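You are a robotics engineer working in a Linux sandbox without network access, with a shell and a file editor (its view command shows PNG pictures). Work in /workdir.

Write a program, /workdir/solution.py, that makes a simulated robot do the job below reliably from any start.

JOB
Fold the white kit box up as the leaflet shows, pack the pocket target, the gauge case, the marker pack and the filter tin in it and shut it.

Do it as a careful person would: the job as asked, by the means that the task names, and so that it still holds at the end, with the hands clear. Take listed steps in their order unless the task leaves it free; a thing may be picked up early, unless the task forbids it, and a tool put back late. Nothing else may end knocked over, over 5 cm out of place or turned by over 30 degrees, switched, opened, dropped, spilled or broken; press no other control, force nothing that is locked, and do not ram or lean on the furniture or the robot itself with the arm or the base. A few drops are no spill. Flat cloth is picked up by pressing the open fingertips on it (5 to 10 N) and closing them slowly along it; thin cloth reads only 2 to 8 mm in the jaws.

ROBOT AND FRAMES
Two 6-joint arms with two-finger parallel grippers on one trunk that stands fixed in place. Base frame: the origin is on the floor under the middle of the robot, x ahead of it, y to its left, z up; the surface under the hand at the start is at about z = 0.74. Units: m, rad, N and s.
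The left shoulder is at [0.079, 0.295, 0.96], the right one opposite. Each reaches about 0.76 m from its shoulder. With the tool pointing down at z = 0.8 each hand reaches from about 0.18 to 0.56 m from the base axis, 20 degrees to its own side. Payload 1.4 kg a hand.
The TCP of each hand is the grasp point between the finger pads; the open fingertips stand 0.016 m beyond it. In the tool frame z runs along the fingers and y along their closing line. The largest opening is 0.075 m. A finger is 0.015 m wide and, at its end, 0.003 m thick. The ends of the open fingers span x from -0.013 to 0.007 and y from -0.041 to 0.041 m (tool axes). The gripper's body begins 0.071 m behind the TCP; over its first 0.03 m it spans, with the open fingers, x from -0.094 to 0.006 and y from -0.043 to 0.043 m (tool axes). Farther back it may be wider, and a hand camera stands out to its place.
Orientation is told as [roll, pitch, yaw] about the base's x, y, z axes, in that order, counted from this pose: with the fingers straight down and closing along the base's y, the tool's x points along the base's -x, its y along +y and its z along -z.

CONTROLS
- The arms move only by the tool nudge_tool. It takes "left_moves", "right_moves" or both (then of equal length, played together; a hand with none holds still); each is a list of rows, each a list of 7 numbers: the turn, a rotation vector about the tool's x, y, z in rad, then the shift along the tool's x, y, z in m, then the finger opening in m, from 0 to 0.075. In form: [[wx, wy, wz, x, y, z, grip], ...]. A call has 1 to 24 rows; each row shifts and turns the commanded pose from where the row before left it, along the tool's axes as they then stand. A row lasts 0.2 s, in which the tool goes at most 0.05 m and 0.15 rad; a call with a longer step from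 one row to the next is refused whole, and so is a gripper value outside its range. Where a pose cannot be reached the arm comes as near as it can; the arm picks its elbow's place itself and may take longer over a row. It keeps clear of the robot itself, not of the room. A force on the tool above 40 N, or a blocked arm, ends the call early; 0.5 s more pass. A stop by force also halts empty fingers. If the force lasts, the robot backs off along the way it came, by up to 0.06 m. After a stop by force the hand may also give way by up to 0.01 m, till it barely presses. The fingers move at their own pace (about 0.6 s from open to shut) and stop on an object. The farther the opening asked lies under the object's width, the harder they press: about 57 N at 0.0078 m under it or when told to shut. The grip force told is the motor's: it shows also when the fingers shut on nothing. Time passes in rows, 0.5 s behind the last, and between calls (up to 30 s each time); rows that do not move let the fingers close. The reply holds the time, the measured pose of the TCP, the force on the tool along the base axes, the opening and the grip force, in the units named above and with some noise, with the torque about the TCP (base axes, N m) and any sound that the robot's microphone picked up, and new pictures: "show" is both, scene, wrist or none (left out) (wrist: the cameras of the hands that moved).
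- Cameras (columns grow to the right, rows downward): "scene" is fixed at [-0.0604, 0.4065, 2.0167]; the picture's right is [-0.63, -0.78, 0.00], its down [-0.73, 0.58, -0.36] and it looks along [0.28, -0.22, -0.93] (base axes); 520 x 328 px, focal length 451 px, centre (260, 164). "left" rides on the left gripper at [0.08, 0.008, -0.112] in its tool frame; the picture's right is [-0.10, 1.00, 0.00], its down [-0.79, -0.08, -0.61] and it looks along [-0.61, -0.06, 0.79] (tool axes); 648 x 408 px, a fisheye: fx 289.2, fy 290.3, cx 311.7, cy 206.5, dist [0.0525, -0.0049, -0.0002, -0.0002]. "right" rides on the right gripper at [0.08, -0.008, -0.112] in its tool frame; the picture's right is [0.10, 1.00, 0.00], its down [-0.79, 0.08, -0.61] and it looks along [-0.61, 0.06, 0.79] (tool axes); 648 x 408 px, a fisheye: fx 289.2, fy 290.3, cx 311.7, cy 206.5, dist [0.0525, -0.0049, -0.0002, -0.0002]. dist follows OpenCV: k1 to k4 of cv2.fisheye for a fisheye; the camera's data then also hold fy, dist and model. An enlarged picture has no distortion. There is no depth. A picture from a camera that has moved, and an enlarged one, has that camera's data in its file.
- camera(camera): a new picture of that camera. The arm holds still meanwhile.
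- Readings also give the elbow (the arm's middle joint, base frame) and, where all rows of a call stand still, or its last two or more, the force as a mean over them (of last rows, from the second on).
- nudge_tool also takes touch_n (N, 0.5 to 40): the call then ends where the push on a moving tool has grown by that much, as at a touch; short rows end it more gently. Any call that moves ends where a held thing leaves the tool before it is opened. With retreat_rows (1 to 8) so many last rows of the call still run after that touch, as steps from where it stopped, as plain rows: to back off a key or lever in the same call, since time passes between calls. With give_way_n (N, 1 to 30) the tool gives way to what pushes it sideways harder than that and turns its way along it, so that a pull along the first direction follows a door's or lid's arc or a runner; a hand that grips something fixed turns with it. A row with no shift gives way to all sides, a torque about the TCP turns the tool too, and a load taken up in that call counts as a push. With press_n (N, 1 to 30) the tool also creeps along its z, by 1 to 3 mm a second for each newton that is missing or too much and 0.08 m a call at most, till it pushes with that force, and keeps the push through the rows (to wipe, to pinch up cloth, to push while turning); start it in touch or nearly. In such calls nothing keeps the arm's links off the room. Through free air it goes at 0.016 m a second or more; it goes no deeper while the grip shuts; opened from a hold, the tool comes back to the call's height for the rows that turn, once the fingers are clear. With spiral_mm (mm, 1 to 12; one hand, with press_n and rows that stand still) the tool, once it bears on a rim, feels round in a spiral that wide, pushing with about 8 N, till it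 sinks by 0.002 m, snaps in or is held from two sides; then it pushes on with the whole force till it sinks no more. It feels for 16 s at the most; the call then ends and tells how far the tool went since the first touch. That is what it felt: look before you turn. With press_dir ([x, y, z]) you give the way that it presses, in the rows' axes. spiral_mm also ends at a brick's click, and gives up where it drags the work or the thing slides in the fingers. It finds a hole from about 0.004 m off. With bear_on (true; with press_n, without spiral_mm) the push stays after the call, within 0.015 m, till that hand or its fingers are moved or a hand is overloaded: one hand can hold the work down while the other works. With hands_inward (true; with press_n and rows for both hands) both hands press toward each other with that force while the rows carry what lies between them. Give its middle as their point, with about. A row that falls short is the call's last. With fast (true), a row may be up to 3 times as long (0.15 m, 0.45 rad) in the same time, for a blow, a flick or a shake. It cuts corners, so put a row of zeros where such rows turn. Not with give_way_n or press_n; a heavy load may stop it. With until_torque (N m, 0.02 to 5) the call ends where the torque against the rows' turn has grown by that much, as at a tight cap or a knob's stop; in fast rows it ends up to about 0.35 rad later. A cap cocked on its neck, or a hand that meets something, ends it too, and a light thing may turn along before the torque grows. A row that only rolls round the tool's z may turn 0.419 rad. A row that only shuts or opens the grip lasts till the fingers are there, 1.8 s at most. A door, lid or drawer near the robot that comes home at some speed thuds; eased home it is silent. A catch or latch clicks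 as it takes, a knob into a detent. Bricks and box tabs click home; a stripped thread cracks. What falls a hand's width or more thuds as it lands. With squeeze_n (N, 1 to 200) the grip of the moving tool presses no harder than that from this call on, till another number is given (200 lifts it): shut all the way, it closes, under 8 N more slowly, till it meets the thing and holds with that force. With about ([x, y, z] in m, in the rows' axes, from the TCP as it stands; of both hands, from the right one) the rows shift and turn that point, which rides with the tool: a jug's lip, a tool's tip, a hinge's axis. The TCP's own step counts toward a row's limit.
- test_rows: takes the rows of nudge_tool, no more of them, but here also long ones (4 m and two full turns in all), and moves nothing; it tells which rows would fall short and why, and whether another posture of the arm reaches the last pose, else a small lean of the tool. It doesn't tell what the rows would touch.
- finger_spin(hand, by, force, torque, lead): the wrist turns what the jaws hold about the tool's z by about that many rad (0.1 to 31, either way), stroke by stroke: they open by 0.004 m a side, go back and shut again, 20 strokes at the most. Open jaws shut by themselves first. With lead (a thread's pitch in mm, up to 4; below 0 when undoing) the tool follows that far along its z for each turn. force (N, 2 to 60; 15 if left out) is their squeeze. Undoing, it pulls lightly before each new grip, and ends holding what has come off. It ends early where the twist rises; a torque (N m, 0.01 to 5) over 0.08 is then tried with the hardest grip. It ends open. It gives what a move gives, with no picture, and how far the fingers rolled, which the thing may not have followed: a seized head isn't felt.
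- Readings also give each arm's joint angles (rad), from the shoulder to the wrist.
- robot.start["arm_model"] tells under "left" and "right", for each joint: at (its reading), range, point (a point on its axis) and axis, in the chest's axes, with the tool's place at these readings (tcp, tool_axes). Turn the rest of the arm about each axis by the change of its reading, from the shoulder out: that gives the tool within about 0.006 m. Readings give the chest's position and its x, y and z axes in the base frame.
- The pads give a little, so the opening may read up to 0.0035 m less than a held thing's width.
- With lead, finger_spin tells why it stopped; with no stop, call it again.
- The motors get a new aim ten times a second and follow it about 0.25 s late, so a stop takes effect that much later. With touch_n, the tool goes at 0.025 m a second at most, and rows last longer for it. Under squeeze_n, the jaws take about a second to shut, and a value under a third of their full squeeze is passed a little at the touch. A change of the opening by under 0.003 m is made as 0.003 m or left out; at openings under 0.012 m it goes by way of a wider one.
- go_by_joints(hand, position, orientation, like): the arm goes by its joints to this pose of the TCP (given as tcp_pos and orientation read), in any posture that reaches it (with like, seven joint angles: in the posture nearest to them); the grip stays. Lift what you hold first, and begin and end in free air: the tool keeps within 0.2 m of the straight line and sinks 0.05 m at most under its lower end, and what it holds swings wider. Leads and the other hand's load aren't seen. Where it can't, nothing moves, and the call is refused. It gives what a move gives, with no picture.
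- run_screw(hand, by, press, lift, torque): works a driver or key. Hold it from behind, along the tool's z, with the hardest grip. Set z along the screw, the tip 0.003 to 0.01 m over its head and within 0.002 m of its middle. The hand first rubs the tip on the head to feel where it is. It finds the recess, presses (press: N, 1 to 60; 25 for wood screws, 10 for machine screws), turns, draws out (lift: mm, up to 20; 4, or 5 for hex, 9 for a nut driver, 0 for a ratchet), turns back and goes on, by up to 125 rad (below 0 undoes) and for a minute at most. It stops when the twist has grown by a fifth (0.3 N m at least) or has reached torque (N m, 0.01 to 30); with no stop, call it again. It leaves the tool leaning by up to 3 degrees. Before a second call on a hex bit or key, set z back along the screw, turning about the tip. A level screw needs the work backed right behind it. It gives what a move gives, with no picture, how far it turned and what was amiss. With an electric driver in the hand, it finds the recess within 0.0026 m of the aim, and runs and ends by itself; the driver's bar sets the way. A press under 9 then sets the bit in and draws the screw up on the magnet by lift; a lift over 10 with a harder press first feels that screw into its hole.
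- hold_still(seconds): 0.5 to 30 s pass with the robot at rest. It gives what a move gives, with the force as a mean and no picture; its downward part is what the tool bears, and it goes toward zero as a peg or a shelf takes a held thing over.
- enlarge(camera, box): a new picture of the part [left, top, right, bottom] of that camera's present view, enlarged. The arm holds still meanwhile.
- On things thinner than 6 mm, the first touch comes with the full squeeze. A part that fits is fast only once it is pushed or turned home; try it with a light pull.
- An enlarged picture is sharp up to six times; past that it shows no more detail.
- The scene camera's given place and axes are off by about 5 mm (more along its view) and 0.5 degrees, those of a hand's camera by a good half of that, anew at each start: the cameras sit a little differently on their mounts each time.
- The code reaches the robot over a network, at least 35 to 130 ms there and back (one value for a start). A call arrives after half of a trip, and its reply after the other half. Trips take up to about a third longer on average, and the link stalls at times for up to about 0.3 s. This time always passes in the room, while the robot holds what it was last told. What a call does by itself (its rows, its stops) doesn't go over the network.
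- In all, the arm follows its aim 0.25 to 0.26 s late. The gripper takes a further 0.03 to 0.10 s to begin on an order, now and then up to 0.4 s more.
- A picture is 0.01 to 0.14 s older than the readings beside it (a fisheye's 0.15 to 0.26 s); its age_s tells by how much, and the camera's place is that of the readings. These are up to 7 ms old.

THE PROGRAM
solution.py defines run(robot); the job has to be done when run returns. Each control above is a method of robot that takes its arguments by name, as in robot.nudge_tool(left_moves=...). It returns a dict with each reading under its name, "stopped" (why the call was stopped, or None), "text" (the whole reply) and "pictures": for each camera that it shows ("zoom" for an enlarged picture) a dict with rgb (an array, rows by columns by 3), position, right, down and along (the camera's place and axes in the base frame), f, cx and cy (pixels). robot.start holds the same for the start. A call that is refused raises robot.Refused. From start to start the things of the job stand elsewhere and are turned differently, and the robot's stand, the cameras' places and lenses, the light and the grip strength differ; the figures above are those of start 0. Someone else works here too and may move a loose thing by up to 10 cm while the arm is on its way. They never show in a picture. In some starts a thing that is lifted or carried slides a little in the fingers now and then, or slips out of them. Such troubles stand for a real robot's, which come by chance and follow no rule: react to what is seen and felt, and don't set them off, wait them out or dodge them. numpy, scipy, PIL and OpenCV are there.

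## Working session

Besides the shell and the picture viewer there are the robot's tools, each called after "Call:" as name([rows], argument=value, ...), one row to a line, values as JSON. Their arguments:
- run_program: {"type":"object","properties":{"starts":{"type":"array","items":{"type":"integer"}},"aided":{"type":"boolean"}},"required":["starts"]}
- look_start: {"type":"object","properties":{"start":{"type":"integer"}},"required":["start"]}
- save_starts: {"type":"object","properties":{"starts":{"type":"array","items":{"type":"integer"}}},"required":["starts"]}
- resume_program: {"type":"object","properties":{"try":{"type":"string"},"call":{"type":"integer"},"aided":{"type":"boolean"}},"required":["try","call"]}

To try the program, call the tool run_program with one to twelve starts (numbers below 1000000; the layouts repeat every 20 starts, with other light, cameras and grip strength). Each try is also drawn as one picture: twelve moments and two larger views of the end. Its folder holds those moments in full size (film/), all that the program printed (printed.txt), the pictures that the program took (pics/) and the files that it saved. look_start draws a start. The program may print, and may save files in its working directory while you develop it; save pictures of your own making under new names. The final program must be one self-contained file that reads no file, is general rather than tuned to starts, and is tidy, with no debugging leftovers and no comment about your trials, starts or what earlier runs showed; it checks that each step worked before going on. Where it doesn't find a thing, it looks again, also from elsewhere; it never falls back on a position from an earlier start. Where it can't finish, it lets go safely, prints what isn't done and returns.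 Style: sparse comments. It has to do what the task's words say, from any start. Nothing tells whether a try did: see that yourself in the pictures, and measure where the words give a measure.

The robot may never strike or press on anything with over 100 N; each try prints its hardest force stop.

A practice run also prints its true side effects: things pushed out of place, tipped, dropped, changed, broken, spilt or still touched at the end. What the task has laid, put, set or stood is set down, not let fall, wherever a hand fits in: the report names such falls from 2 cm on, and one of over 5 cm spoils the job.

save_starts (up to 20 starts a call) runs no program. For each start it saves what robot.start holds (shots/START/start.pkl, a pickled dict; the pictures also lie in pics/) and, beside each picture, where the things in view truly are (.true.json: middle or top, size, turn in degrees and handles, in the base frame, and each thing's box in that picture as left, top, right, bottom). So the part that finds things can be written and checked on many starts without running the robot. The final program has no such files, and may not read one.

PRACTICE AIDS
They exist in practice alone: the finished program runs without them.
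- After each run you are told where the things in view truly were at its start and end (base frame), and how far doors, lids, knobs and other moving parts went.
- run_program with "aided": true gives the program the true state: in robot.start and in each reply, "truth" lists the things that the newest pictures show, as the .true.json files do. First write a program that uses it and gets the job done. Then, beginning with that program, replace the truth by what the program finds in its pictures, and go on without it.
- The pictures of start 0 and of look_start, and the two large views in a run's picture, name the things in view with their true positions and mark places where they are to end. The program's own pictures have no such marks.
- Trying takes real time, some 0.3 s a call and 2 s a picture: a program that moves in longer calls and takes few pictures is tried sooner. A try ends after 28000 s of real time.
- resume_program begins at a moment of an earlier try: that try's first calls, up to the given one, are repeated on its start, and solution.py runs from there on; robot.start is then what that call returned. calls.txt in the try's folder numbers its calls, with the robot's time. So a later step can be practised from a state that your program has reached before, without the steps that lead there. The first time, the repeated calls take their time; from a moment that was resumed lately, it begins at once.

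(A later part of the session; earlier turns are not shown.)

```bash
cd /workdir/src; cat b_see.py
```

```text
# ---------------------------------------------------------------- seeing

CELL = 0.005
CHECKER = 6.8
WOBBLE = (0.001, 0.003)  # how far a calibrated hand camera may be off, in m and rad
RANGES = {'side': range(0, 125, 3), 'fear': range(-60, 140, 4), 'bear': range(-60, 140, 4), 'wing': range(0, 125, 3),
          'flap': range(0, 125, 4), 'front': range(0, 91, 6), 'roll': range(0, 181, 9),
          'back': range(0, 91, 5), 'lid': range(0, 100, 5)}
GROUND = np.stack(np.meshgrid(np.arange(0.1, 0.85, CELL), np.arange(-0.55, 0.8, CELL), [TABLE], indexing='ij'), -1)[:, :, 0]


def camera_pose(picture):
    axes = np.array([picture['right'], picture['down'], picture['along']]).T
    return np.array(picture['position'], float), Rotation.from_matrix(axes).as_matrix()


def widen(mask, n):
    return cv2.dilate(mask.astype('u1'), np.ones((n, n))) > 0


def narrow(mask, n):
    return ~widen(~mask, n)


class View:
    """A picture and its camera's pose, sorted into mat, card and the dark hand."""

    def __init__(self, picture, eye, axes):
        self.lens, self.eye, self.axes = {k: v for k, v in picture.items() if k != 'rgb'}, eye, axes
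        self.rgb = cv2.GaussianBlur(picture['rgb'].astype('f4'), (0, 0), 0.8) + 2
        red, green, blue = self.rgb.transpose(2, 0, 1)
        self.red, self.white = red, np.percentile(red, 95)
        tint, cool = np.log(green / red), np.log(blue / green)
        teal = (tint > 0.18) & (np.abs(cool + 0.06) < 0.3) & (green > 0.25 * self.white)
        # Colours count from the mat's, which takes the camera's cast out.
        self.tint = tint - (np.median(tint[teal]) if teal.any() else 0.33)
        self.cool = cool - (np.median(cool[teal]) if teal.any() else -0.06)
        self.mat = (np.abs(self.tint) < 0.17) & (np.abs(self.cool) < 0.15) & (green > 0.2 * self.white)
        self.dark = widen(narrow((green < 0.36 * self.white) & ~self.mat, 11), 15)

    def colour(self, name):
        """From -1 to 1, how much each pixel looks like a good's colour, or like the target's black."""
        tint, cool = self.tint, self.cool
        if name == 'pocket target':
            neutral = (np.abs(tint + 0.36) < 0.25) & (np.abs(cool + 0.05) < 0.3)
            mean = cv2.GaussianBlur(self.red, (0, 0), 8)
            return np.clip(5 * (1 - self.red / mean), -1, 1) * widen(narrow(neutral, 3), 5) * (mean > 0.2 * self.white)
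        mask = {'gauge case': cool > 0.35, 'marker pack': (cool < -0.7) & (tint < -0.3),
                'filter tin': (cool < -0.28) & (tint > 0)}[name]
        filled = np.zeros(mask.shape, 'f4')
        for contour in cv2.findContours(narrow(mask, 2).astype('u1'), cv2.RETR_EXTERNAL, cv2.CHAIN_APPROX_SIMPLE)[0]:
            cv2.fillConvexPoly(filled, cv2.convexHull(contour), 1)
        return 2 * np.maximum(filled, mask & widen(filled, 5)) - 1

    def pixels(self, points):
        x, y, z = np.moveaxis((points - self.eye) @ self.axes, -1, 0)
        lens = self.lens
        if lens.get('model') != 'fisheye':
            z = np.maximum(z, 1e-3)
            return np.stack([lens['cx'] - 0.5 + lens['f'] * x / z, lens['cy'] - 0.5 + lens['f'] * y / z], -1)
        r = np.hypot(x, y) + 1e-12
        t = np.minimum(np.arctan2(r, z), 1.7)
        scale = t * np.polyval([*lens['dist'][::-1], 1], t * t) / r
        return np.stack([lens['cx'] + lens['f'] * x * scale, lens['cy'] + lens['fy'] * y * scale], -1)

    def within(self, uv):
        height, width = self.red.shape
        return (uv > 3).all(-1) & (uv < [width - 4, height - 4]).all(-1)

    @staticmethod
    def sample(image, uv):
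        if image.dtype == bool:
            return map_coordinates(image.view('u1'), [uv[..., 1], uv[..., 0]], order=0) > 0
        return map_coordinates(image, [uv[..., 1], uv[..., 0]], order=1, mode='nearest')

    def shows(self, mask, points):
        uv = self.pixels(points)
        return self.sample(mask, uv) & self.within(uv)

    def edges(self, box, panels, span):
        """For each edge point of these panels that should show: the point, its panel, its pixel's shift per
        shift of the point, and how strongly an edge shows at each half pixel across it (1 is clear)."""
        k = np.flatnonzero(np.isin(NAMES, panels)[OWNER])
        points, tangents, outward, normals = (part[k] for part in box.rim())
        sight = (self.eye - points) / np.linalg.norm(self.eye - points, axis=1)[:, None]
        facing = (sight * normals).sum(1)
        # A raised edge shows by its brown cut face, any other only where there is no more card behind it.
        brown = CUT[k] & ((sight * outward).sum(1) > 0.35) & (points[:, 2] > TABLE + 0.006)
        points = points + normals * (HALF * np.sign(facing) * ~brown)[:, None] + outward * (MM * ~CUT[k])[:, None]
        uv = self.pixels(points)
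        shown = self.within(uv) & ~self.sample(self.dark, uv) & ~box.cuts(self.eye, points, OWNER[k], 0.99)
        shown &= brown | (np.where(CUT[k], np.abs(facing), -facing) > 0.15) & ~box.cuts(self.eye, points + outward * 3 * MM, OWNER[k])
        points, tangents, outward, uv, brown = (part[shown] for part in (points, tangents, outward, uv, brown))
        slope = np.stack([self.pixels(points + d * 1e-5) - uv for d in np.eye(3)], -1) / 1e-5
        across = np.einsum('nij,nj->ni', slope, tangents)[:, ::-1] * [1, -1]
        across /= np.linalg.norm(across, axis=1)[:, None] + 1e-12
        across *= np.where((np.einsum('nij,nj->ni', slope, outward) * across).sum(1) < 0, -1, 1)[:, None]
        s = np.arange(-span - 3, span + 3.01, 0.5) - 0.37 * ~brown[:, None]
        line = uv[:, None] + s[..., None] * across[:, None]
        red, cool = self.sample(self.red, line), self.sample(self.cool, line)
        drop = (red[:, 4:-8] - red[:, 8:-4]) / (0.1 * self.white)
        ridge = (np.minimum(cool[:, :-12], cool[:, 12:]) - cool[:, 6:-6]) / 0.04
        strength = np.where(brown[:, None], ridge, drop) * ~self.sample(self.dark, line[:, 6:-6])
        return points, OWNER[k][shown], np.einsum('ni,nij->nj', across, slope), strength


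def peaks(strength, span):
    """Where along each row the edge lies, in pixels, and whether it is clear."""
    s = np.linspace(-span, span, strength.shape[1])
    i, j = np.arange(len(strength)), np.argmax(strength * np.exp(-0.5 * (s / span) ** 2), 1).clip(1, len(s) - 2)
    a, b, c = strength[i, j - 1], strength[i, j], strength[i, j + 1]
    return s[j] + 0.25 * np.clip((a - c) / np.minimum(a - 2 * b + c, -1e-6), -1, 1), (b > 1) & (a > 0) & (c > 0)


class Fit:
    """The card's pose, the named creases and the cameras' poses, drawn onto the edges in the views."""

    def __init__(self, views, box, spans, shift, creases, wobble, panels=NAMES):
        spread = np.r_[shift, shift, shift / 0.1, np.radians(list(creases.values())), np.tile(np.repeat(wobble, 3), len(views))]
        prior, x, first = np.diag(spread ** -2.0), np.zeros(len(spread)), 3 + len(creases)
        for span in spans:
            J, offset, clear, owner = self.misses(views, box, creases, span, panels)
            dx, scale = np.zeros(len(x)), max(span / 5, 0.6)
            for _ in range(5):
                w = clear / (1 + ((offset - J @ dx) / scale) ** 2) ** (1 if span > 5 else 2) / scale ** 2 / 3
                A = J.T @ (J * w[:, None]) + prior
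                dx = np.linalg.solve(A, J.T @ (w * offset) - prior @ x)
            x += dx
            box = Box(box.pose + [*dx[:2], np.degrees(dx[2])],
                      {**box.angles, **{n: box[n] + np.degrees(d) for n, d in zip(creases, dx[3:])}})
            for view, d in zip(views, dx[first:].reshape(-1, 6)):
                view.eye, view.axes = view.eye + d[:3], matrix(d[3:]) @ view.axes
        self.box, self.covariance = box, np.linalg.inv(A)
        self.spread = dict(zip(creases, np.degrees(np.sqrt(np.diag(self.covariance)[3:]))))
        self.hit, self.owner = clear & (np.abs(offset - J @ dx) < 1.2), owner

    @staticmethod
    def misses(views, box, creases, span, panels):
        parts = []
        for i, view in enumerate(views):
            points, owner, g, strength = view.edges(box, panels, span)
            J = np.zeros((len(points), 3 + len(creases) + 6 * len(views)))
            J[:, :2], J[:, 2] = g[:, :2], np.cross(points - box.at(0, 0), g)[:, 2]
            for j, name in enumerate(creases, 3):
                c = box.crease(name, (0, 0))
                J[:, j] = np.cross(points - c.point, g) @ c.axis * MOVED_BY[name][owner]
            j = 3 + len(creases) + 6 * i
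            J[:, j:j + 6] = -np.c_[g, np.cross(points - view.eye, g)]
            parts.append((J, *peaks(strength, span), owner))
        return [np.concatenate(part) for part in zip(*parts)]


def locate(views, box, loose, reach, turns):
    """The box shifted and turned to where its firm panels best match the white patch on the mat."""
    mats = [view.shows(view.mat, GROUND).astype('f4') for view in views]
    near, best = np.linalg.norm(GROUND - box.at(0, 0), axis=-1) < reach, (-np.inf, None)
    for turn in turns:
        turned, score = box.moved(box.pose + [0, 0, turn]), 0
        swept = [turned] + [turned.bent(**dict.fromkeys(loose, deg)) for deg in (0, 50, 100) if loose]
        for view, mat in zip(views, mats):
            shape = turned.shadow(view.eye, firm(loose), CELL, 76)
            ring = widen(shape, 9) & ~np.any([other.shadow(view.eye, NAMES, CELL, 76) for other in swept], 0)
            score = score + cv2.filter2D(mat, -1, ring.astype('f4') - shape, borderType=cv2.BORDER_CONSTANT)
        i = np.unravel_index(np.where(near, score, -np.inf).argmax(), score.shape)
        if score[i] > best[0]:
            best = score[i], box.moved([*GROUND[i][:2], turned.pose[2]])
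    return best[1]


def support(views, box, panels, span):
    """How much the views speak for these panels lying as the box has them."""
    score = 0.0
    faces = np.concatenate([t + FACES[name] @ R[:, :2].T for name, (R, t) in box.frames.items() if name in panels])
    for view in views:
        offset, clear = peaks(view.edges(box, panels, span)[3], span)
        score += (clear * np.exp(-2 * (offset / span) ** 2) - 0.35).sum() - view.shows(view.mat, faces).sum()
    return score


def scan(views, box, creases, panels):
    """The box with these creases, one or two, at the angles that the views speak for most."""
    ranges = [RANGES[name.rstrip('LR')] for name in creases]
    boxes = (box.bent(**dict(zip(creases, angles))) for angles in product(*ranges))
    return max(boxes, key=lambda box: support(views, box, panels, 3 * len(creases)))


def measure(views, box, groups, reach, turns):
    """Fit the box to the views, knowing nothing of the creases in these groups."""
    groups = [(group,) if isinstance(group, str) else group for group in groups]
    loose = [name.replace('roll', 'top') for group in groups for name in group]
    box = Fit(views, locate(views, box, loose, reach, turns), (14, 8, 4), 0.01, {}, WOBBLE, firm(loose)).box
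    creases = {name: 2 for name in NAMES[1:] if abs(box[name]) > 3}
    for group in groups:
        known = firm(loose)
        for name in group:
            creases[name.replace('roll', 'inner')] = 8
            loose.remove(name.replace('roll', 'top'))
        box = scan(views, box, group, [name for name in firm(loose) if name not in known])
    creases.pop('top', None)
    return Fit(views, box, (6, 4, 3, 2), 0.003, creases, WOBBLE)


def firm(loose):
    return [name for name in NAMES if not any(hangs_on(name, crease) for crease in loose)]


# name: (length, width and height, its place in the box); a lane stays free for a finger to hold the base down
GOODS = {'pocket target': ((58, 44, 16), (-38, 36)), 'gauge case': ((62, 42, 20), (38, 36)),
         'marker pack': ((44, 44, 18), (-50, -28)), 'filter tin': ((45, 45, 19), (50, -28))}


class Good:
    """One of the goods, lying flat with the middle of its underside at `foot`."""

    def __init__(self, name, foot, yaw):
        self.name, self.foot, self.yaw, self.R = name, foot, yaw, about(UP, yaw)
        self.size = np.array(GOODS[name][0]) * MM
        ring = np.c_[cos(np.arange(0, 360, 5)), sin(np.arange(0, 360, 5)), np.zeros(72)]
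        if name != 'filter tin':
            ring /= np.abs(ring).max(1)[:, None]
        self.outline = foot + (ring * self.size / 2) @ self.R.T

    def gap(self, points):
        distance = np.linalg.norm(points[:, None, :2] - self.outline[:, :2], axis=-1).min(1)
        return np.where(inside(self.outline[:, :2], points), -distance, distance).min()

    def stencil(self, eye, n):
        """How it should look from the eye on a 1 mm grid at the height of its top: 1 on its colour, -1 beside it."""
        top = self.foot + UP * self.size[2]
        if self.name == 'pocket target':
            xy = (np.mgrid[-n:n + 1, -n:n + 1].T.swapaxes(0, 1) @ self.R[:2, :2]) / CHECKER
            black = (np.abs(xy) < (3.5, 2.5)).all(-1) & (np.round(xy).sum(-1) % 2 == 1)
            return (2 * black - 1) * (np.abs(xy) < (4, 3)).all(-1)
        seen = eye + (self.outline - eye) * (eye[2] - top[2]) / (eye[2] - self.foot[2])
        cells = (np.r_[self.outline, seen] - top)[:, 1::-1] / MM + n
        shape = cv2.fillConvexPoly(np.zeros((2 * n + 1,) * 2, 'u1'), cv2.convexHull((cells * 16).astype('i4')), 1, shift=4) > 0
        return 2 * shape - widen(shape, 13).astype(int)


def find_good(view, name):
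    """The good where its stencil best matches its colour, or None."""
    colour, n, best, plane = view.colour(name), 52, (0.5, None), GROUND + UP * 0.02
    if name == 'pocket target':
        mask = widen(colour > 0.8, 5) & widen(colour < -0.8, 5) & ~view.dark
        hidden = view.dark
    else:
        mask = colour > 0
        hidden = view.dark & ~widen(mask, 5)
    cover = cv2.blur((view.shows(mask, plane) & (np.linalg.norm(plane - view.eye, axis=-1) < 0.45)).astype('f4'), (9, 9))
    for _ in range(3):
        i = np.unravel_index(cover.argmax(), cover.shape)
        if cover[i] < 0.2 or best[1]:
            break
        cover[np.linalg.norm(GROUND - GROUND[i], axis=-1) < 0.05] = 0
        for floor in (0.003, 0.021):
            height = GOODS[name][0][2] * MM
            middle = view.eye + (plane[i] - view.eye) * (view.eye[2] - TABLE - floor - height) / (view.eye[2] - plane[i][2])
            grid = middle + np.mgrid[-70:71, -70:71, 0:1][..., 0].transpose(1, 2, 0) * MM
            image = view.sample(colour, view.pixels(grid)) * view.shows(~hidden, grid)
            for yaw in range(0, 1 if name == 'filter tin' else 180, 3):
                stencil = Good(name, middle - UP * height, yaw).stencil(view.eye, n)
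                match = cv2.matchTemplate(image.astype('f4'), stencil.astype('f4'), cv2.TM_CCORR) / np.abs(stencil).sum()
                j = np.unravel_index(match.argmax(), match.shape)
                if match[j] - 2 * floor > best[0]:
                    best = match[j] - 2 * floor, Good(name, grid[j[0] + n, j[1] + n] - UP * height, yaw)
    return best
```

```bash
cd /workdir/src; cat c_arm.py
```

```text
# ---------------------------------------------------------------- the arms

JOINTS = [0, 1, 3, 4, 5, 6]
TIP = np.array([0, 0, 0.0143])
OPEN = 0.075
STAND_FRONT = 0.184
STIFFNESS = np.array([80.0, 80, 80, 10, 10, 10])
LINK_MASS = np.array([1.4, 1.0, 0.45, 0.4, 0.65])
USUAL_LOAD = np.array([7.5, 4.5, 0.6, 0])
NO_PUSH = np.zeros(6)
# Spread of an arm's errors: joint zeros, sag, backlash, camera shift and turn, stand tilt and shift.
ERROR_SPREAD = np.r_[[0.05] * 6, 0.004, 0.006, 0.012, 0.02, 0.003, [0.003] * 3, [0.006] * 3,
                     0.012, 0.012, 0.015, 0.015, 0.008]


def wrench(force, torque=(0, 0, 0)):
    return np.r_[force, torque]


def read_pose(reply, hand):
    R = Rotation.from_euler('xyz', reply[hand + '_orientation']).as_matrix() @ DOWN
    return np.array(reply[hand + '_tcp_pos'], float), R


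class Chain:
    """An arm's nominal kinematics."""

    def __init__(self, start, hand):
        model = start['arm_model'][hand]
        C, origin = np.array(start['chest axes'], float).T, np.array(start['chest position'], float)
        self.zero = np.array(model['at'])[JOINTS]
        self.low, self.high = np.array(model['range'])[JOINTS].T
        self.points = np.array(model['point'])[JOINTS] @ C.T + origin
        self.axes = np.array([unit(a) for a in np.array(model['axis'])[JOINTS] @ C.T])
        self.p = C @ np.array(model['tcp']) + origin
        self.R = Rotation.from_matrix(C @ np.array(model['tool_axes']).T).as_matrix()
        self.generators = [(skew(a), skew(a) @ skew(a)) for a in self.axes]

    def forward(self, q):
        """The TCP's pose, and a point and the direction of each joint's axis."""
        R, t, points, axes = np.eye(3), np.zeros(3), [], []
        for point, axis, (K, KK), d in zip(self.points, self.axes, self.generators, q - self.zero):
            points.append(R @ point + t)
            axes.append(R @ axis)
            Q = np.eye(3) + np.sin(d) * K + (1 - np.cos(d)) * KK
            t, R = t + R @ (point - Q @ point), R @ Q
        return R @ self.p + t, R @ self.R, np.array(points), np.array(axes)

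    def inverse(self, p, R, q, beyond=0.0):
        for _ in range(40):
            at, axes_now, points, axes = self.forward(q)
            miss = np.r_[p - at, 0.2 * rotvec(R @ axes_now.T)]
            if miss @ miss < 1e-9:
                break
            J = np.vstack([np.cross(axes, at - points).T, 0.2 * axes.T])
            d = J.T @ np.linalg.solve(J @ J.T + 1e-4 * np.eye(6), miss)
            q = np.clip(q + d * min(1, 0.4 / np.abs(d).max()), self.low - beyond, self.high + beyond)
        return q, norm(miss)


class Arm:
    """One soft arm: its readings, its command, and a model of where its fingertips truly are."""

    def __init__(self, start, name):
        self.name, self.chain = name, Chain(start, name)
        self.base = self.chain.points[0]
        self.errors = np.zeros(len(ERROR_SPREAD))
        self.q, self.backlash = np.array(start[name + '_joint angles'])[JOINTS], 0.0
        self.read(start)
        self.rebase()
        self.command, self.grip, self.adrift = read_pose(start, name), self.opening, False
        (p, R), (eye, axes) = self.command, camera_pose(start['pictures'][name])
        self.mount = R.T @ (eye - p), R.T @ axes

    def read(self, reply):
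        if self.name + '_tcp_pos' in reply:
            guess = np.array(reply[self.name + '_joint angles'])[JOINTS]
            q = self.chain.inverse(*read_pose(reply, self.name), guess)[0]
            self.backlash = float(np.clip(self.backlash + (q[0] - self.q[0]) / 0.01, -1, 1))
            self.q, self.opening = q, reply[self.name + '_opening']
            self.squeeze = reply[self.name + '_grasp_force']

    def rebase(self):
        self.goal, self.asked, self.lead, self.push = self.q, self.q, np.zeros(6), NO_PUSH

    def load(self, q):
        """Gravity's torque on the second to fifth joint."""
        p, R, points, axes = self.chain.forward(q)
        centres = np.vstack([(points[1:5] + points[2:6]) / 2, p + R @ [-0.044, 0, -0.1]])
        moments = np.cumsum((centres * LINK_MASS[:, None])[::-1], 0)[::-1]
        moments -= np.cumsum(LINK_MASS[::-1])[::-1, None] * points[1:]
        return -9.81 * (axes[1:5, 0] * moments[:4, 1] - axes[1:5, 1] * moments[:4, 0])

    def state(self, q=None):
        return (self.q, self.load(self.q), self.backlash) if q is None else (q, self.load(q), 0.0)

    def joint_errors(self, state, errors):
        _, load, backlash = state
        return errors[:6] + np.r_[errors[10] * backlash, errors[6:10] * (load - USUAL_LOAD), 0]

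    def true_pose(self, state, errors):
        p, R = self.chain.forward(state[0] + self.joint_errors(state, errors))[:2]
        K = skew([errors[17], errors[18], 0])
        Q = np.eye(3) + K + K @ K / 2
        return self.base + Q @ (p - self.base) + errors[19:22], Q @ R

    def camera(self, state, errors):
        p, R = self.true_pose(state, errors)
        return p + R @ (self.mount[0] + errors[11:14]), R @ matrix(errors[14:17]) @ self.mount[1]

    def tip(self):
        """Where the middle of the fingertips is."""
        p, R = self.true_pose(self.state(), self.errors)
        return p + R @ TIP, R

    def aim(self):
        """Where it was last sent."""
        p, R = self.true_pose(self.state(self.goal), self.errors)
        return p + R @ TIP, R

    def solve(self, tip, R, q):
        """Joint readings near q at which the fingertips truly have this pose, and how far that falls short."""
        Q = matrix([-self.errors[17], -self.errors[18], 0])
        p = self.base + Q @ (tip - R @ TIP - self.base - self.errors[19:22])
        offset = self.joint_errors(self.state(q), self.errors)
        true, miss = self.chain.inverse(p, Q @ R, q + offset, beyond=0.3)
        q = true - self.joint_errors(self.state(true - offset), self.errors)
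        over = np.maximum(0, np.maximum(self.chain.low + 0.03 - q, q - self.chain.high + 0.03)).sum()
        return q, miss + 0.2 * (over + max(0, 0.42 - q[2]))

    def posture(self, tip, R):
        bearing = np.radians(self.bearing(tip))
        roll = np.radians(wrap(np.degrees(np.arctan2(-R[1, 0] - R[0, 1], R[1, 1] - R[0, 0]) - bearing)))
        roll = np.clip(roll if self.name == 'left' else -roll, -2, 2)
        return self.solve(tip, R, np.array([bearing * self.chain.axes[0, 2], 0.6, 1.7, 0.7, 1.57, roll]))

    def bearing(self, p):
        return np.degrees(np.arctan2(p[1] - self.base[1], p[0] - self.base[0]))

    def reaches(self, pose):
        """Whether the arm gets there, and its command stays clear of the robot's stand."""
        q, miss = self.posture(*pose[:2])
        p, R = self.chain.forward(q + self.give(q, np.r_[pose[3], NO_PUSH] if len(pose) > 3 else NO_PUSH))[:2]
        body = p + R @ TIP - R[:, 2] * 0.1
        return miss < 0.0005 and (body[0] - 0.043 * abs(R[0, 1]) > STAND_FRONT or body[2] > 0.95)

    def most(self, pose, low, high):
        """The largest value up to `high` at which pose(value) is in reach."""
        return next((v for v in np.arange(high, low, -3.0) if self.reaches(pose(v))), low)

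    def facing(self, p, lean=0.0, spin=0.0, sway=0.0):
        """Tool axes at p, leaning back toward this arm's own stand."""
        return (about(UP, self.bearing(p)) @ about([0, 1, 0], -lean) @ about([1, 0, 0], sway)
                @ about(UP, spin) @ DOWN)

    def upright(self, p, lean=0.0, spin=0.0):
        """The steepest such tool that reaches p with room to spare."""
        spare = p + 0.03 * (unit((p - self.base) * [1, 1, 0]) + UP)
        for lean in np.arange(lean, 56, 5.0):
            if self.reaches((spare, self.facing(p, lean, spin))):
                return self.facing(p, lean, spin)
        raise Fault(f'the {self.name} hand cannot reach {np.round(p, 3)}')

    def plan(self, waypoints, step=0.02, turn=0.1, grip=None, rest=0):
        """Rows (joints, grip, push) along straight lines through waypoints (tip, axes[, grip[, push]])."""
        (p0, R0), g0, F0 = self.aim(), self.grip if grip is None else grip, self.push
        q, rows = self.goal, []
        for p, R, *more in waypoints:
            g, F = more[0] if more else g0, np.r_[more[1], NO_PUSH][:6] if len(more) > 1 else NO_PUSH
            w = rotvec(R @ R0.T)
            n = int(max(norm(p - p0) / step, norm(w) / turn, norm((F - F0)[:3]) / 5) - 1e-6) + 1
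            for f in np.arange(1, n + 1) / n:
                q, miss = self.solve(p0 + f * (p - p0), matrix(f * w) @ R0, q)
                if miss > 0.002:
                    raise Fault(f'the {self.name} hand cannot reach {np.round(p, 3)}')
                rows.append((q, g0 + f * (g - g0), F0 + f * (F - F0)))
            p0, R0, g0, F0 = p, R, g, F
        return rows + rows[-1:] * rest

    def friction(self, q):
        """How far each joint trails its command."""
        load = np.abs(self.load(q))
        return np.array([0.0039, 0.0031 + 0.00138 * load[0], 0.0031 + 0.00125 * load[1], 0.0105, 0.009, 0.0075])

    def give(self, q, push):
        """How far the joints yield to a push of the fingertips."""
        p, R, points, axes = self.chain.forward(q)
        give = (np.cross(axes, p + R @ TIP - points) @ push[:3] + axes @ push[3:6]) / STIFFNESS
        return give * min(1, 0.1 / max(norm(give @ np.cross(axes, p - points)), 1e-9))

    def orders(self, rows):
        """What to ask of the joints so that they keep to the rows despite their friction and give."""
        orders, before, lead = [], self.goal, self.lead
        for q, grip, push in rows:
            lead, before = np.clip(lead + (q - before) / 0.0007, -1, 1), q
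            asked = np.clip(q + lead * self.friction(q) + self.give(q, push),
                            self.chain.low + 0.005, self.chain.high - 0.005)
            orders.append((asked, q, lead, push, grip))
        return orders

    def moves(self, orders):
        """The rows of nudge_tool for these orders, and the commanded pose that they end in."""
        (p0, R0), moves = self.command, []
        for asked, *_, grip in orders:
            p, R = self.chain.forward(asked)[:2]
            w, d = rotvec(R0.T @ R), R0.T @ (p - p0)
            k = min(1, 0.148 / max(norm(w), 1e-9), 0.049 / max(norm(d), 1e-9))
            p0, R0 = p0 + R0 @ d * k, R0 @ matrix(w * k)
            moves.append([float(v) for v in (*w * k, *d * k, np.clip(grip, 0, OPEN))])
        return moves, (p0, R0)


def calibrate(arm, shots, pose, fixed):
    """Fit an arm's errors, and unless fixed the blank's pose, to camera poses seen on the flat blank."""
    def misses(x):
        at = pose if fixed else x[-3:]
        R, origin = about(UP, at[2]), np.r_[at[:2], TABLE]
        out = [x[:-3], (x[-3:] - pose) * fixed]
        for state, eye, axes, weight in shots:
            p, Q = arm.camera(state, x[:-3] * ERROR_SPREAD)
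            out.append(weight @ np.r_[R.T @ (p - origin) - eye, rotvec(R.T @ Q @ axes.T)])
        return np.concatenate(out)

    scale = np.r_[np.ones(len(ERROR_SPREAD)), 0.02, 0.02, 3]
    x = least_squares(misses, np.r_[arm.errors / ERROR_SPREAD, pose], x_scale=scale,
                      loss='soft_l1', f_scale=2, max_nfev=15).x
    arm.errors = x[:-3] * ERROR_SPREAD
    return x[-3:]


class Motion:
    """Moves the fingertips along planned lines."""

    def __init__(self, robot):
        self.robot, self.reply, self.heard = robot, robot.start, ''
        self.left, self.right = self.arms = Arm(robot.start, 'left'), Arm(robot.start, 'right')

    def call(self, control, **arguments):
        try:
            self.reply = getattr(self.robot, control)(**arguments)
        except self.robot.Refused as refusal:
            raise Fault(str(refusal))
        self.heard += str(self.reply.get('heard') or '')
        for arm in self.arms:
            arm.read(self.reply)
        return self.reply

    def play(self, plans, loose=False, show=None, **options):
        """Run planned rows; with loose, go on where the fingers lose their hold."""
        n, i = max(map(len, plans.values())), 0
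        orders = {arm: arm.orders(rows + rows[-1:] * (n - len(rows))) for arm, rows in plans.items()}
        while i < n:
            for arm in self.arms:
                if arm not in orders and arm.adrift and arm.push.any():  # a stop drops the other hand's push
                    orders[arm] = [(arm.asked, arm.goal, arm.lead, arm.push, arm.grip)] * n
            sent = {arm: arm.moves(orders[arm][i:i + 24]) for arm in orders}
            pictures = {'show': show} if show and i + 24 >= n else {}
            reply = self.call('nudge_tool', **{arm.name + '_moves': sent[arm][0] for arm in sent},
                              **options, **pictures)
            trouble = reply['stopped'] or next((t for t in reply['text'].split('\n') if 'out of reach' in t), None)
            for arm in sent:
                arm.command = sent[arm][1]
                arm.asked, arm.goal, arm.lead, arm.push, arm.grip = orders[arm][i:i + 24][-1]
            for arm in self.arms:
                if reply['stopped'] or trouble and arm in plans:
                    arm.command, arm.adrift = read_pose(reply, arm.name), True
                if trouble and arm in plans:
                    arm.rebase()
            if not trouble:
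                i += 24
            elif loose and 'left the tool' in trouble:
                row = re.search(r'row (\d+)', trouble)
                i += max(1, int(row[1]) - 1) if row else 24
            else:
                raise Fault(trouble)

    def line(self, arm, waypoints, step=0.02, turn=0.1, grip=None, rest=0, **options):
        self.play({arm: arm.plan(waypoints, step, turn, grip, rest)}, **options)

    def swing(self, arm, tip, R, grip=None, rest=0, **options):
        """Go by the joints through free air. Rows only add up, so work starts from an absolute command."""
        if arm.adrift or 'show' not in options:
            p, Q = arm.command
            self.call('go_by_joints', hand=arm.name, position=p.tolist(),
                      orientation=Rotation.from_matrix(Q @ DOWN).as_euler('xyz').tolist())
            arm.adrift = False
        q0, (q1, miss) = arm.goal, arm.posture(tip, R)
        if miss > 0.002:
            raise Fault(f'the {arm.name} hand cannot reach {np.round(tip, 3)}')
        path = [arm.chain.forward(q0 + f * (q1 - q0)) for f in np.linspace(0, 1, 9)]
        n = 1 + int(8 * max(max(norm(a[0] - b[0]) / 0.04, norm(rotvec(a[1] @ b[1].T)) / 0.135)
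                            for a, b in zip(path, path[1:])))
        rows = [(q0 + f * (q1 - q0), arm.grip if grip is None else grip, NO_PUSH) for f in np.arange(1, n + 1) / n]
        self.play({arm: rows + rows[-1:] * rest}, **options)

    def set_grip(self, arm, grip, rest=2, **options):
        self.line(arm, [(*arm.aim(), grip, arm.push)], grip=grip, rest=rest, **options)

    def rise(self, arm, height=0.11):
        """Ease off and draw back along the fingers."""
        p, R = arm.tip()[0], arm.aim()[1]
        if arm.push.any():
            self.line(arm, [(p, R, arm.grip, UP * min(0, arm.push[2]) / 2)], loose=True)
        top = p + UP * 0.012 - R[:, 2] / max(0.5, -R[2, 2]) * max(0, TABLE + height - p[2])
        ways = [(top + d * unit((arm.base - p) * [1, 1, 0]), R) for d in (0, 0.03, -0.03, 0.06, 0.1)]
        self.line(arm, [(p + UP * 0.012, R), next(filter(arm.reaches, ways), ways[0])], step=0.03, loose=True)

    def press(self, arm, p, R, force):
        """Stand the shut fingertips on a point and keep pressing."""
        self.swing(arm, p + UP * 0.09, R, grip=0)
        p = p + UP * 0.006 * norm(R[:2, 2])
        self.line(arm, [(p + UP * 0.004, R), (p, R, 0, -UP * 3), (p, R, 0, -UP * force)], step=0.015)

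    def wait(self, seconds):
        self.call('hold_still', seconds=seconds)
```

```bash
cd /workdir/src; cat d_fold.py
```

```text
# ---------------------------------------------------------------- single folds

class Folder(Motion):
    """The left hand's ways of bending a crease. Card springs back by nearly half, so they overbend."""

    box = None

    def lever_poses(self, box, name, edge, side):
        c, first = box.crease(name, edge), max(0.0, box[name])
        inset = min(0.02, 0.068 - c.width)
        pivot = c.point - c.out * inset + UP * HALF
        depth = (c.edge(first) - pivot) @ c.way(90 - np.degrees(2 * HALF / (c.width + inset)))

        def pose(deg, gap=0.0, down=0.0, inward=0.0, above=0.0):
            span = c.edge(deg) - pivot
            tilt = np.degrees(np.arctan2(span @ UP, span @ c.out) - np.arcsin(depth / norm(span)))
            width = np.sqrt(span @ span - depth ** 2)
            middle = pivot + c.way(tilt) * (width + max(0, gap)) / 2 + UP * above
            force = -UP * down - c.out * inward
            torque = (np.cross(pivot - middle, force) * min(1, 0.8 + (deg - first) / 15)
                      + c.axis * 0.3 * min(1, (deg - first) / 19))
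            return middle, tool(-c.way(tilt + 90), side), np.clip(width + gap, 0, OPEN), wrench(force, torque)

        return pose, first, self.left.most(lambda deg: pose(deg + 6), 18, 48)

    def lever(self, name, edge, side):
        """Stand one fingertip inside a crease, clamp the other on the flat panel's edge and tip the hand over."""
        arm, (pose, first, last) = self.left, self.lever_poses(self.box, name, edge, side)
        self.swing(arm, *pose(first, above=0.07)[:2], grip=pose(first, 0.006)[2])
        self.line(arm, [pose(first, 0.006, above=0.004)], rest=1, squeeze_n=19)
        self.line(arm, [pose(first, 0.006, 2)] * 2 + [pose(first, 0.006, 12, 1), pose(first, 0.006, 26, 6)], rest=1)
        p, R, _, push = pose(first, 0, 26, 6)
        self.line(arm, [(p, R, 0, push)], grip=0, rest=4)
        self.line(arm, [pose(deg, -1, 26, 6) for deg in np.linspace(first, last, 7)[1:]], turn=0.14, loose=True)
        (p, R), grip = arm.tip(), arm.opening + 0.01
        p = p + R[:, 1] * np.sign(R[2, 1]) * 0.005
        self.line(arm, [(p, R, grip, -UP * 8), (p, R, grip, -UP * 2)], grip=grip, squeeze_n=200, loose=True)
        self.line(arm, [(p - R[:, 2] * 0.02 + UP * 0.01, R), (p + UP * 0.07, tool(-UP, side))], step=0.03)

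    def take(self, name, edge, side, depth=0.014):
        """Close the fingers over a half-raised panel, rising with it; gives the pinch's distance from the crease."""
        arm, c, first = self.left, self.box.crease(name, edge), min(80, self.box[name])

        def pose(deg, hand, gap, down=3.0, out=0.0, above=0.0):
            start = min(depth, ((c.edge(first) - c.point) @ UP - 0.0035 * cos(hand)) / sin(hand))
            bite = start + (depth - start) * min(1, (deg - first) / 30)
            width = (bite * sin(hand - deg) + 0.003) / cos(hand - deg)
            grip = np.clip(width + gap, 0.012, OPEN) * (width + gap > 0.007)  # narrow openings are not kept to
            p = c.edge(deg) - c.way(hand) * (bite - above) + c.out * out - c.way(hand - 90) * min(OPEN, width + max(0, gap)) / 2
            torque = c.axis * 0.3 * min(1, (deg - first) / max(20, first))
            return p, tool(-c.way(hand), side), grip, wrench(-UP * down, torque)

        held = 90 - min(arm.most(lambda lean: pose(first, 88 - lean, 0.02, 5, 0.008, above), 0, np.clip(55 - first, 0, 25))
                        for above in (0, 0.05))
        p, R, grip, _ = pose(first, held, 0.02, 0, 0.008, 0.05)
        self.swing(arm, p, R, grip=grip)
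        self.line(arm, [pose(first, held, 0.02, 0, 0.008, 0.002)], rest=1, squeeze_n=200)
        self.line(arm, [pose(first, held, 0.01, 2, 0.003), pose(first, held, -0.003), pose(first + 3, held, -0.006)],
                  rest=3, loose=True)
        self.line(arm, [pose(deg, held, -0.007) for deg in np.linspace(first + 3, held, 9)[1:]]
                  + [pose(deg, deg, -0.004) for deg in np.linspace(held, 90, 4)[1:]], rest=2, loose=True)
        if not 0.001 < arm.opening < 0.005:
            self.let_go(arm)
            return None
        off = arm.tip()[0] - c.point
        self.box = self.box.moved(self.box.pose + c.out * (off @ c.out))
        return max(off @ UP, c.width - 0.017)

    def let_go(self, arm, grip=0.05):
        p, R = arm.aim()
        self.line(arm, [(p, R, grip)], grip=grip, rest=1, loose=True)
        self.line(arm, [(p + UP * 0.05, R)])

    def carry(self, path, torque=np.zeros(3)):
        """Take the pinched card through poses (x, y, yaw, lift)."""
        arm, box = self.left, self.box
        p, R = arm.aim()
        p, R, torque = (p - box.at(0, 0)) @ box.R, box.R.T @ R, torque @ box.R
        a, waypoints = np.r_[box.pose, 0.0], []
        for b in np.array(path):
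            b[2] = a[2] + wrap(b[2] - a[2])
            for f in np.linspace(0, 1, int(abs(b[2] - a[2]) / 4) + 2)[1:]:
                x, y, yaw, lift = a + f * (b - a)
                Q = about(UP, yaw)
                waypoints.append((np.r_[x, y, TABLE + lift] + Q @ p, Q @ R, 0, wrench(UP * 0, Q @ torque)))
            a = b
        self.line(arm, waypoints, turn=0.11, rest=2)
        p, *more = waypoints[-1]
        self.line(arm, [(p + (p - arm.tip()[0]) * [1, 1, 0], *more)], rest=1)
        self.line(arm, [(arm.tip()[0] * [1, 1, 0] + p * UP, *more)])
        self.box = box.moved(a[:3])

    def overfold(self, name, edge, side, r, last):
        """Turn the pinched panel over by the wrist."""
        arm, c = self.left, self.box.crease(name, edge)

        def pose(deg, torque=0.3):
            return c.point + c.way(deg) * r, tool(-c.way(deg), side), 0, wrench(-UP * 3, c.axis * torque)

        last = arm.most(lambda deg: pose(deg + 6), 90, last)
        self.line(arm, [pose(deg) for deg in np.linspace(90, last, 7)[1:]], step=0.006, rest=3)
        self.line(arm, [pose(deg, 0.3 * (deg - 80) / (last - 80)) for deg in np.linspace(last, 90, 5)[1:]], turn=0.13)
        self.let_go(arm)

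    def flatten(self, name, edge, side, r, weight, seconds=0, last=152):
        """Turn the pinched panel over, then roll onto the outer fingertip and press it down."""
        arm, c = self.left, self.box.crease(name, edge)

        def pose(deg, hand, newtons=0.0, torque=0.0, gap=-0.01):
            width = (c.width - r) * sin(deg - hand) + 0.003 * cos(deg - hand)
            finger = -c.way(hand + 90) * width / 2
            force = newtons * (c.way(deg + 90) - c.way(deg) * np.interp(deg, (115, 135, 150), (0.75, 0.6, 0.4)))
            return (c.point + r * c.way(deg) - HALF * c.way(deg + 90) - finger, tool(-c.way(hand), side),
                    max(0, width + gap), wrench(force, c.axis * torque + np.cross(finger, force)))

        turn = arm.most(lambda deg: pose(deg + 5, deg + 5), 100, 138)
        self.line(arm, [pose(90 + f * (turn - 90), 90 + f * (turn - 90), 8 * f, 0.3 * (1 - f))
                        for f in np.linspace(0, 1, 7)[1:]], step=0.007, turn=0.14, rest=1)
        for part in np.split(np.linspace(0, 1, 9)[1:], 2):
            self.line(arm, [pose(turn + (last - turn) * min(1, f * 1.4), turn + (100 - turn) * f ** 1.5,
                                 9 + (weight - 9) * f * f, 0, -0.003 + 0.012 * f) for f in part],
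                      step=0.005, rest=2, loose=True)
        if seconds:
            self.wait(seconds)
        self.line(arm, [pose(last - 10, 95, 8, 0, 0.01), pose(120, 95, 3, 0, 0.02), pose(95, 95, 0, 0, 0.03)],
                  step=0.008, loose=True)
        p, R = arm.aim()
        self.line(arm, [(p + UP * 0.04, R)])

    def crush(self, name, edge, side, last):
        """Set the shut fingertips on a standing panel's edge, draw it over and press it down."""
        arm, c, first, R = self.left, self.box.crease(name, edge), self.box[name], tool(-UP, side)

        def pose(deg, down, above=0.0, share=1.0):
            p = (c.point + c.width * c.way(deg) + UP * (HALF * abs(cos(deg)) + above)
                 + c.out * MM * np.clip((deg - 90) / 60, 0, 1))
            torque = min(0.3, 0.005 * (deg - first)) * share
            inward = np.clip((torque + down * c.width * cos(deg)) / (c.width * sin(deg)), 0, 0.6 * down)
            return p, R, 0, -UP * down - c.out * inward

        self.swing(arm, *pose(first, 0, 0.04)[:2], grip=0)
        self.line(arm, [pose(first, 0, 0.004)], rest=1)
        self.line(arm, [pose(first, 2), pose(first + 3, 5)], rest=1)
        self.line(arm, [pose(deg, np.interp(deg, (90, 120, 140), (6, 8, 12)))
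                        for deg in np.linspace(first + 3, 140, 9)[1:]], step=0.005, rest=2)
        for down in (20, 26, 30, 30, 30):
            deg = 180 - np.degrees(np.arcsin(np.clip(((arm.tip()[0] - c.point) @ UP - 0.0013) / c.width, 0, 1)))
            if deg > last:
                break
            self.line(arm, [pose(deg + 1, down)], step=0.005, rest=10)
        self.line(arm, [pose(deg, 12), pose(140, 7, 0, 0.7), pose(120, 5, 0, 0.4), pose(100, 3, 0, 0.1),
                        pose(92, 0, 0, 0)], step=0.006)
        self.line(arm, [(arm.aim()[0] + UP * 0.04, R)])

    def swing_ear(self, name, last, seconds, depth=0.014):
        """Take an ear by its faces and swing it about its upright crease."""
        arm, box = self.left, self.box
        side, end = 1 if name[-1] == 'R' else -1, -1 if name[0] == 'f' else 1
        corner, first, wall = box.at(side * 91.5, end * 83.2, 1.5), box[name], box['side' + name[-1]]

        def turned(leaning, deg):
            return about(box.way(0, -side), leaning - 90) @ about(UP, side * end * deg)

        def pose(deg, leaning, grip=0.0, torque=0.0, above=0.001):
            Q, R = turned(leaning, deg), turned(stand, max(deg, least)) @ tool(-UP, box.way(0, -side * end))
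            top = corner + Q @ (box.way(0, end) * 0.039 + UP * 0.0456)
            p = top + (R[:, 2] - Q @ UP / cos(leaning - stand)) * depth / 2 - R[:, 2] * above
            return p, R, grip, wrench(UP * 0, UP * side * end * torque)

        for least, stand in [(a, b) for a in (-90, -15, 0, 15, 30) for b in np.linspace(min(wall, 90), 90, 4)]:
            if arm.reaches(pose(first, wall, above=0.06)) and arm.reaches(pose(first, wall)):
                break
        grip = 0.045 if first < 60 else 0.025
        self.swing(arm, *pose(first, wall, above=0.06)[:2], grip=grip)
        self.line(arm, [pose(first, wall, grip, above=0)], rest=1)
        held = max(first, least) + 5
        self.line(arm, [pose(first, wall, 0.025, above=0), pose(held + 10, wall, 0.02, above=0),
                        pose(held + 3, (wall + stand) / 2, 0.008, above=0), pose(held, stand)],
                  step=0.008, rest=2, loose=True)
        self.line(arm, [pose(deg, stand, 0, 0.08 * np.sign(last - held)) for deg in np.linspace(held, last, 16)[1:]],
                  turn=0.14, rest=3)
        self.wait(seconds)
        self.line(arm, [pose(deg, stand) for deg in np.linspace(last, 88, 6)[1:]], turn=0.14)
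        self.let_go(arm, 0.03)

    def raise_front(self, X, r):
        """Pull the front wall up by the pinched inner wall."""
        box = self.box

        def pose(front, total, inward, down, torque):
            p, R = box.bent(front=front, top=(total - front) / 2, inner=(total - front) / 2).on('inner', X, -139 - r / MM)
            return p, tool(R[:, 1], box.way(1, 0)), 0, wrench(box.way(0, inward, -down), box.way(-torque, 0))

        for stage in ((0, 100, 5, 2, 0.35), (15, 115, 7, 2, 0.35), (35, 132, 7, 2, 0.3), (60, 145, 6, 2, 0.1)):
            self.line(self.left, [pose(*stage)], step=0.006)
        self.line(self.left, [pose(88, 146, 6, 2, 0)], step=0.006, rest=8)
        self.line(self.left, [pose(70, 125, 3, 1, 0), pose(50, 95, 0, 0, 0)], step=0.008)
        self.let_go(self.left)

    def roll_in(self, X=55):
        """Push the inner wall over and down with one fingertip, then clamp the double wall."""
        arm, box = self.left, self.box
        front, roll = box['front'], box['roll']

        def pose(front, total, tilt, grip, inward, down, gap=0.0):
            top = np.interp(total, (50, 130, 180), (0, 15, 90))
            p, _ = box.bent(front=front, top=top, inner=total - top).on('inner', X, -179.5, -3.5 - gap)
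            finger, force = box.way(0, cos(tilt), sin(tilt)) * grip / 2, box.way(0, inward, -down)
            return (p - finger, tool(box.way(0, sin(tilt), -cos(tilt)), box.way(1, 0)), grip,
                    wrench(force, np.cross(finger, force)))

        def behind(front, tilt):
            p, _ = box.bent(front=front).on('front', X, -124, -2.5)
            R = tool(box.way(0, sin(tilt), -cos(tilt)), box.way(1, 0))
            return p + box.way(0, cos(tilt), sin(tilt)) * 0.032, R, 0.064, box.way(0, 2, 0)

        if roll > 85:  # the inner wall would come down on the ears, so the other finger raises the front wall first
            p, R, grip, _ = behind(front - 15, 30)
            self.swing(arm, p - R[:, 2] * 0.06, R, grip=grip)
            self.line(arm, [(p, R), behind(max(front, 70), 25), behind(90, 20)], step=0.008, rest=2)
            front = 90
        else:
            p, R, grip, _ = pose(front, roll, 20, 0.05, 0, 0, 10)
            self.swing(arm, p + UP * 0.04, R, grip=grip)
            self.line(arm, [(p, R)], rest=1)
        stages = ((front + 8, roll + 8, 20, 0.05, 1.5, 1), (70, roll + 12, 20, 0.05, 2, 3), (86, roll + 22, 20, 0.05, 1, 6),
                  (88, 90, 15, 0.05, -1, 9), (88, 110, 10, 0.05, -2.5, 11), (88, 130, 5, 0.045, -4, 11),
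                  (88, 145, 0, 0.04, -5, 9))
        for f, total, *rest in stages[4 * (roll > 85):]:
            front, roll = max(front, f), max(roll, total)
            self.line(arm, [pose(front, min(roll, 145), *rest)], step=0.006, rest=1)
        for grip, Z, down in ((0.03, 26, 8), (0.022, 25, 6), (0.014, 24, 6), (0, 23, 6)):
            self.line(arm, [(box.at(X, -83.2, Z), tool(-UP, box.way(1, 0)), grip, -UP * down)],
                      step=0.003, rest=3, loose=True)

    def seat_tabs(self, X=58):
        """With the fingers round the double wall, lean the hand on its top till the tabs click."""
        arm, box = self.left, self.box

        def pose(lean, down, grip, Z=17):
            return (box.at(X, -83.2, Z), tool(box.way(sin(lean), 0, -cos(lean)), box.way(1, 0)), grip,
                    wrench(-UP * down, np.cross(box.way(-0.13, 0), -UP * down)))

        self.heard = ''
        self.line(arm, [pose(0, 0, 0.01), pose(21, 0, 0.01)], step=0.004, grip=0.01, rest=2, loose=True)
        again = ((8, 0.006), (8, 0.0095), (27, 0.0095), (32, 0.0095), (32, 0.013))
        for down, grip in ((15, 0.01), (25, 0.01), (30, 0.01), (30, 0.0135)) + again * 3:
            self.line(arm, [pose(22, down, grip)], step=0.004, grip=grip, rest=2, loose=True)
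            if self.heard.count('click') > 1:
                break
        self.line(arm, [pose(22, 0, 0.014), pose(10, 0, 0.03), pose(0, 0, 0.04), pose(0, 0, 0.04, 80)],
                  grip=0.014, loose=True)

    def lift_lid(self, last=96):
        """Pinch the lid's flap and swing lid and back wall up about the back crease."""
        arm, box = self.left, self.box

        def pose(back, flap, grip=0.0, torque=0.0, pull=0.0, above=0.0):
            p, R = box.bent(back=back, lid=0, flap=flap).on('flap', 0, 321.7 + above)
            force = box.way(0, -sin(back), cos(back)) * torque / 0.21 + box.way(0, cos(back), sin(back)) * pull
            return p, about(R[:, 2], 32) @ tool(-R[:, 1], box.way(-1, 0)), grip, force

        first, flap = box['back'], np.clip(box['flap'], 45, 80)
        self.swing(arm, *pose(first, flap, above=55)[:2], grip=0.035)
        self.line(arm, [pose(first, flap, 0.035), pose(first, flap + 5, 0.012)], rest=1)
        self.line(arm, [pose(first, flap + 5)], grip=0, rest=3)
        self.line(arm, [pose(deg, 80 - 55 * deg / last, 0, 0.2, 4) for deg in np.linspace(first, last, 13)], rest=1)
        self.wait(8)
        self.line(arm, [pose(deg, 80 - 55 * deg / last) for deg in np.linspace(last, last * 0.55, 4)[1:]], rest=1)
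        p, R = arm.aim()
        self.line(arm, [(p, R, 0.05)], grip=0.05, rest=1)
        self.line(arm, [(p - R[:, 2] * 0.04, R)])
```

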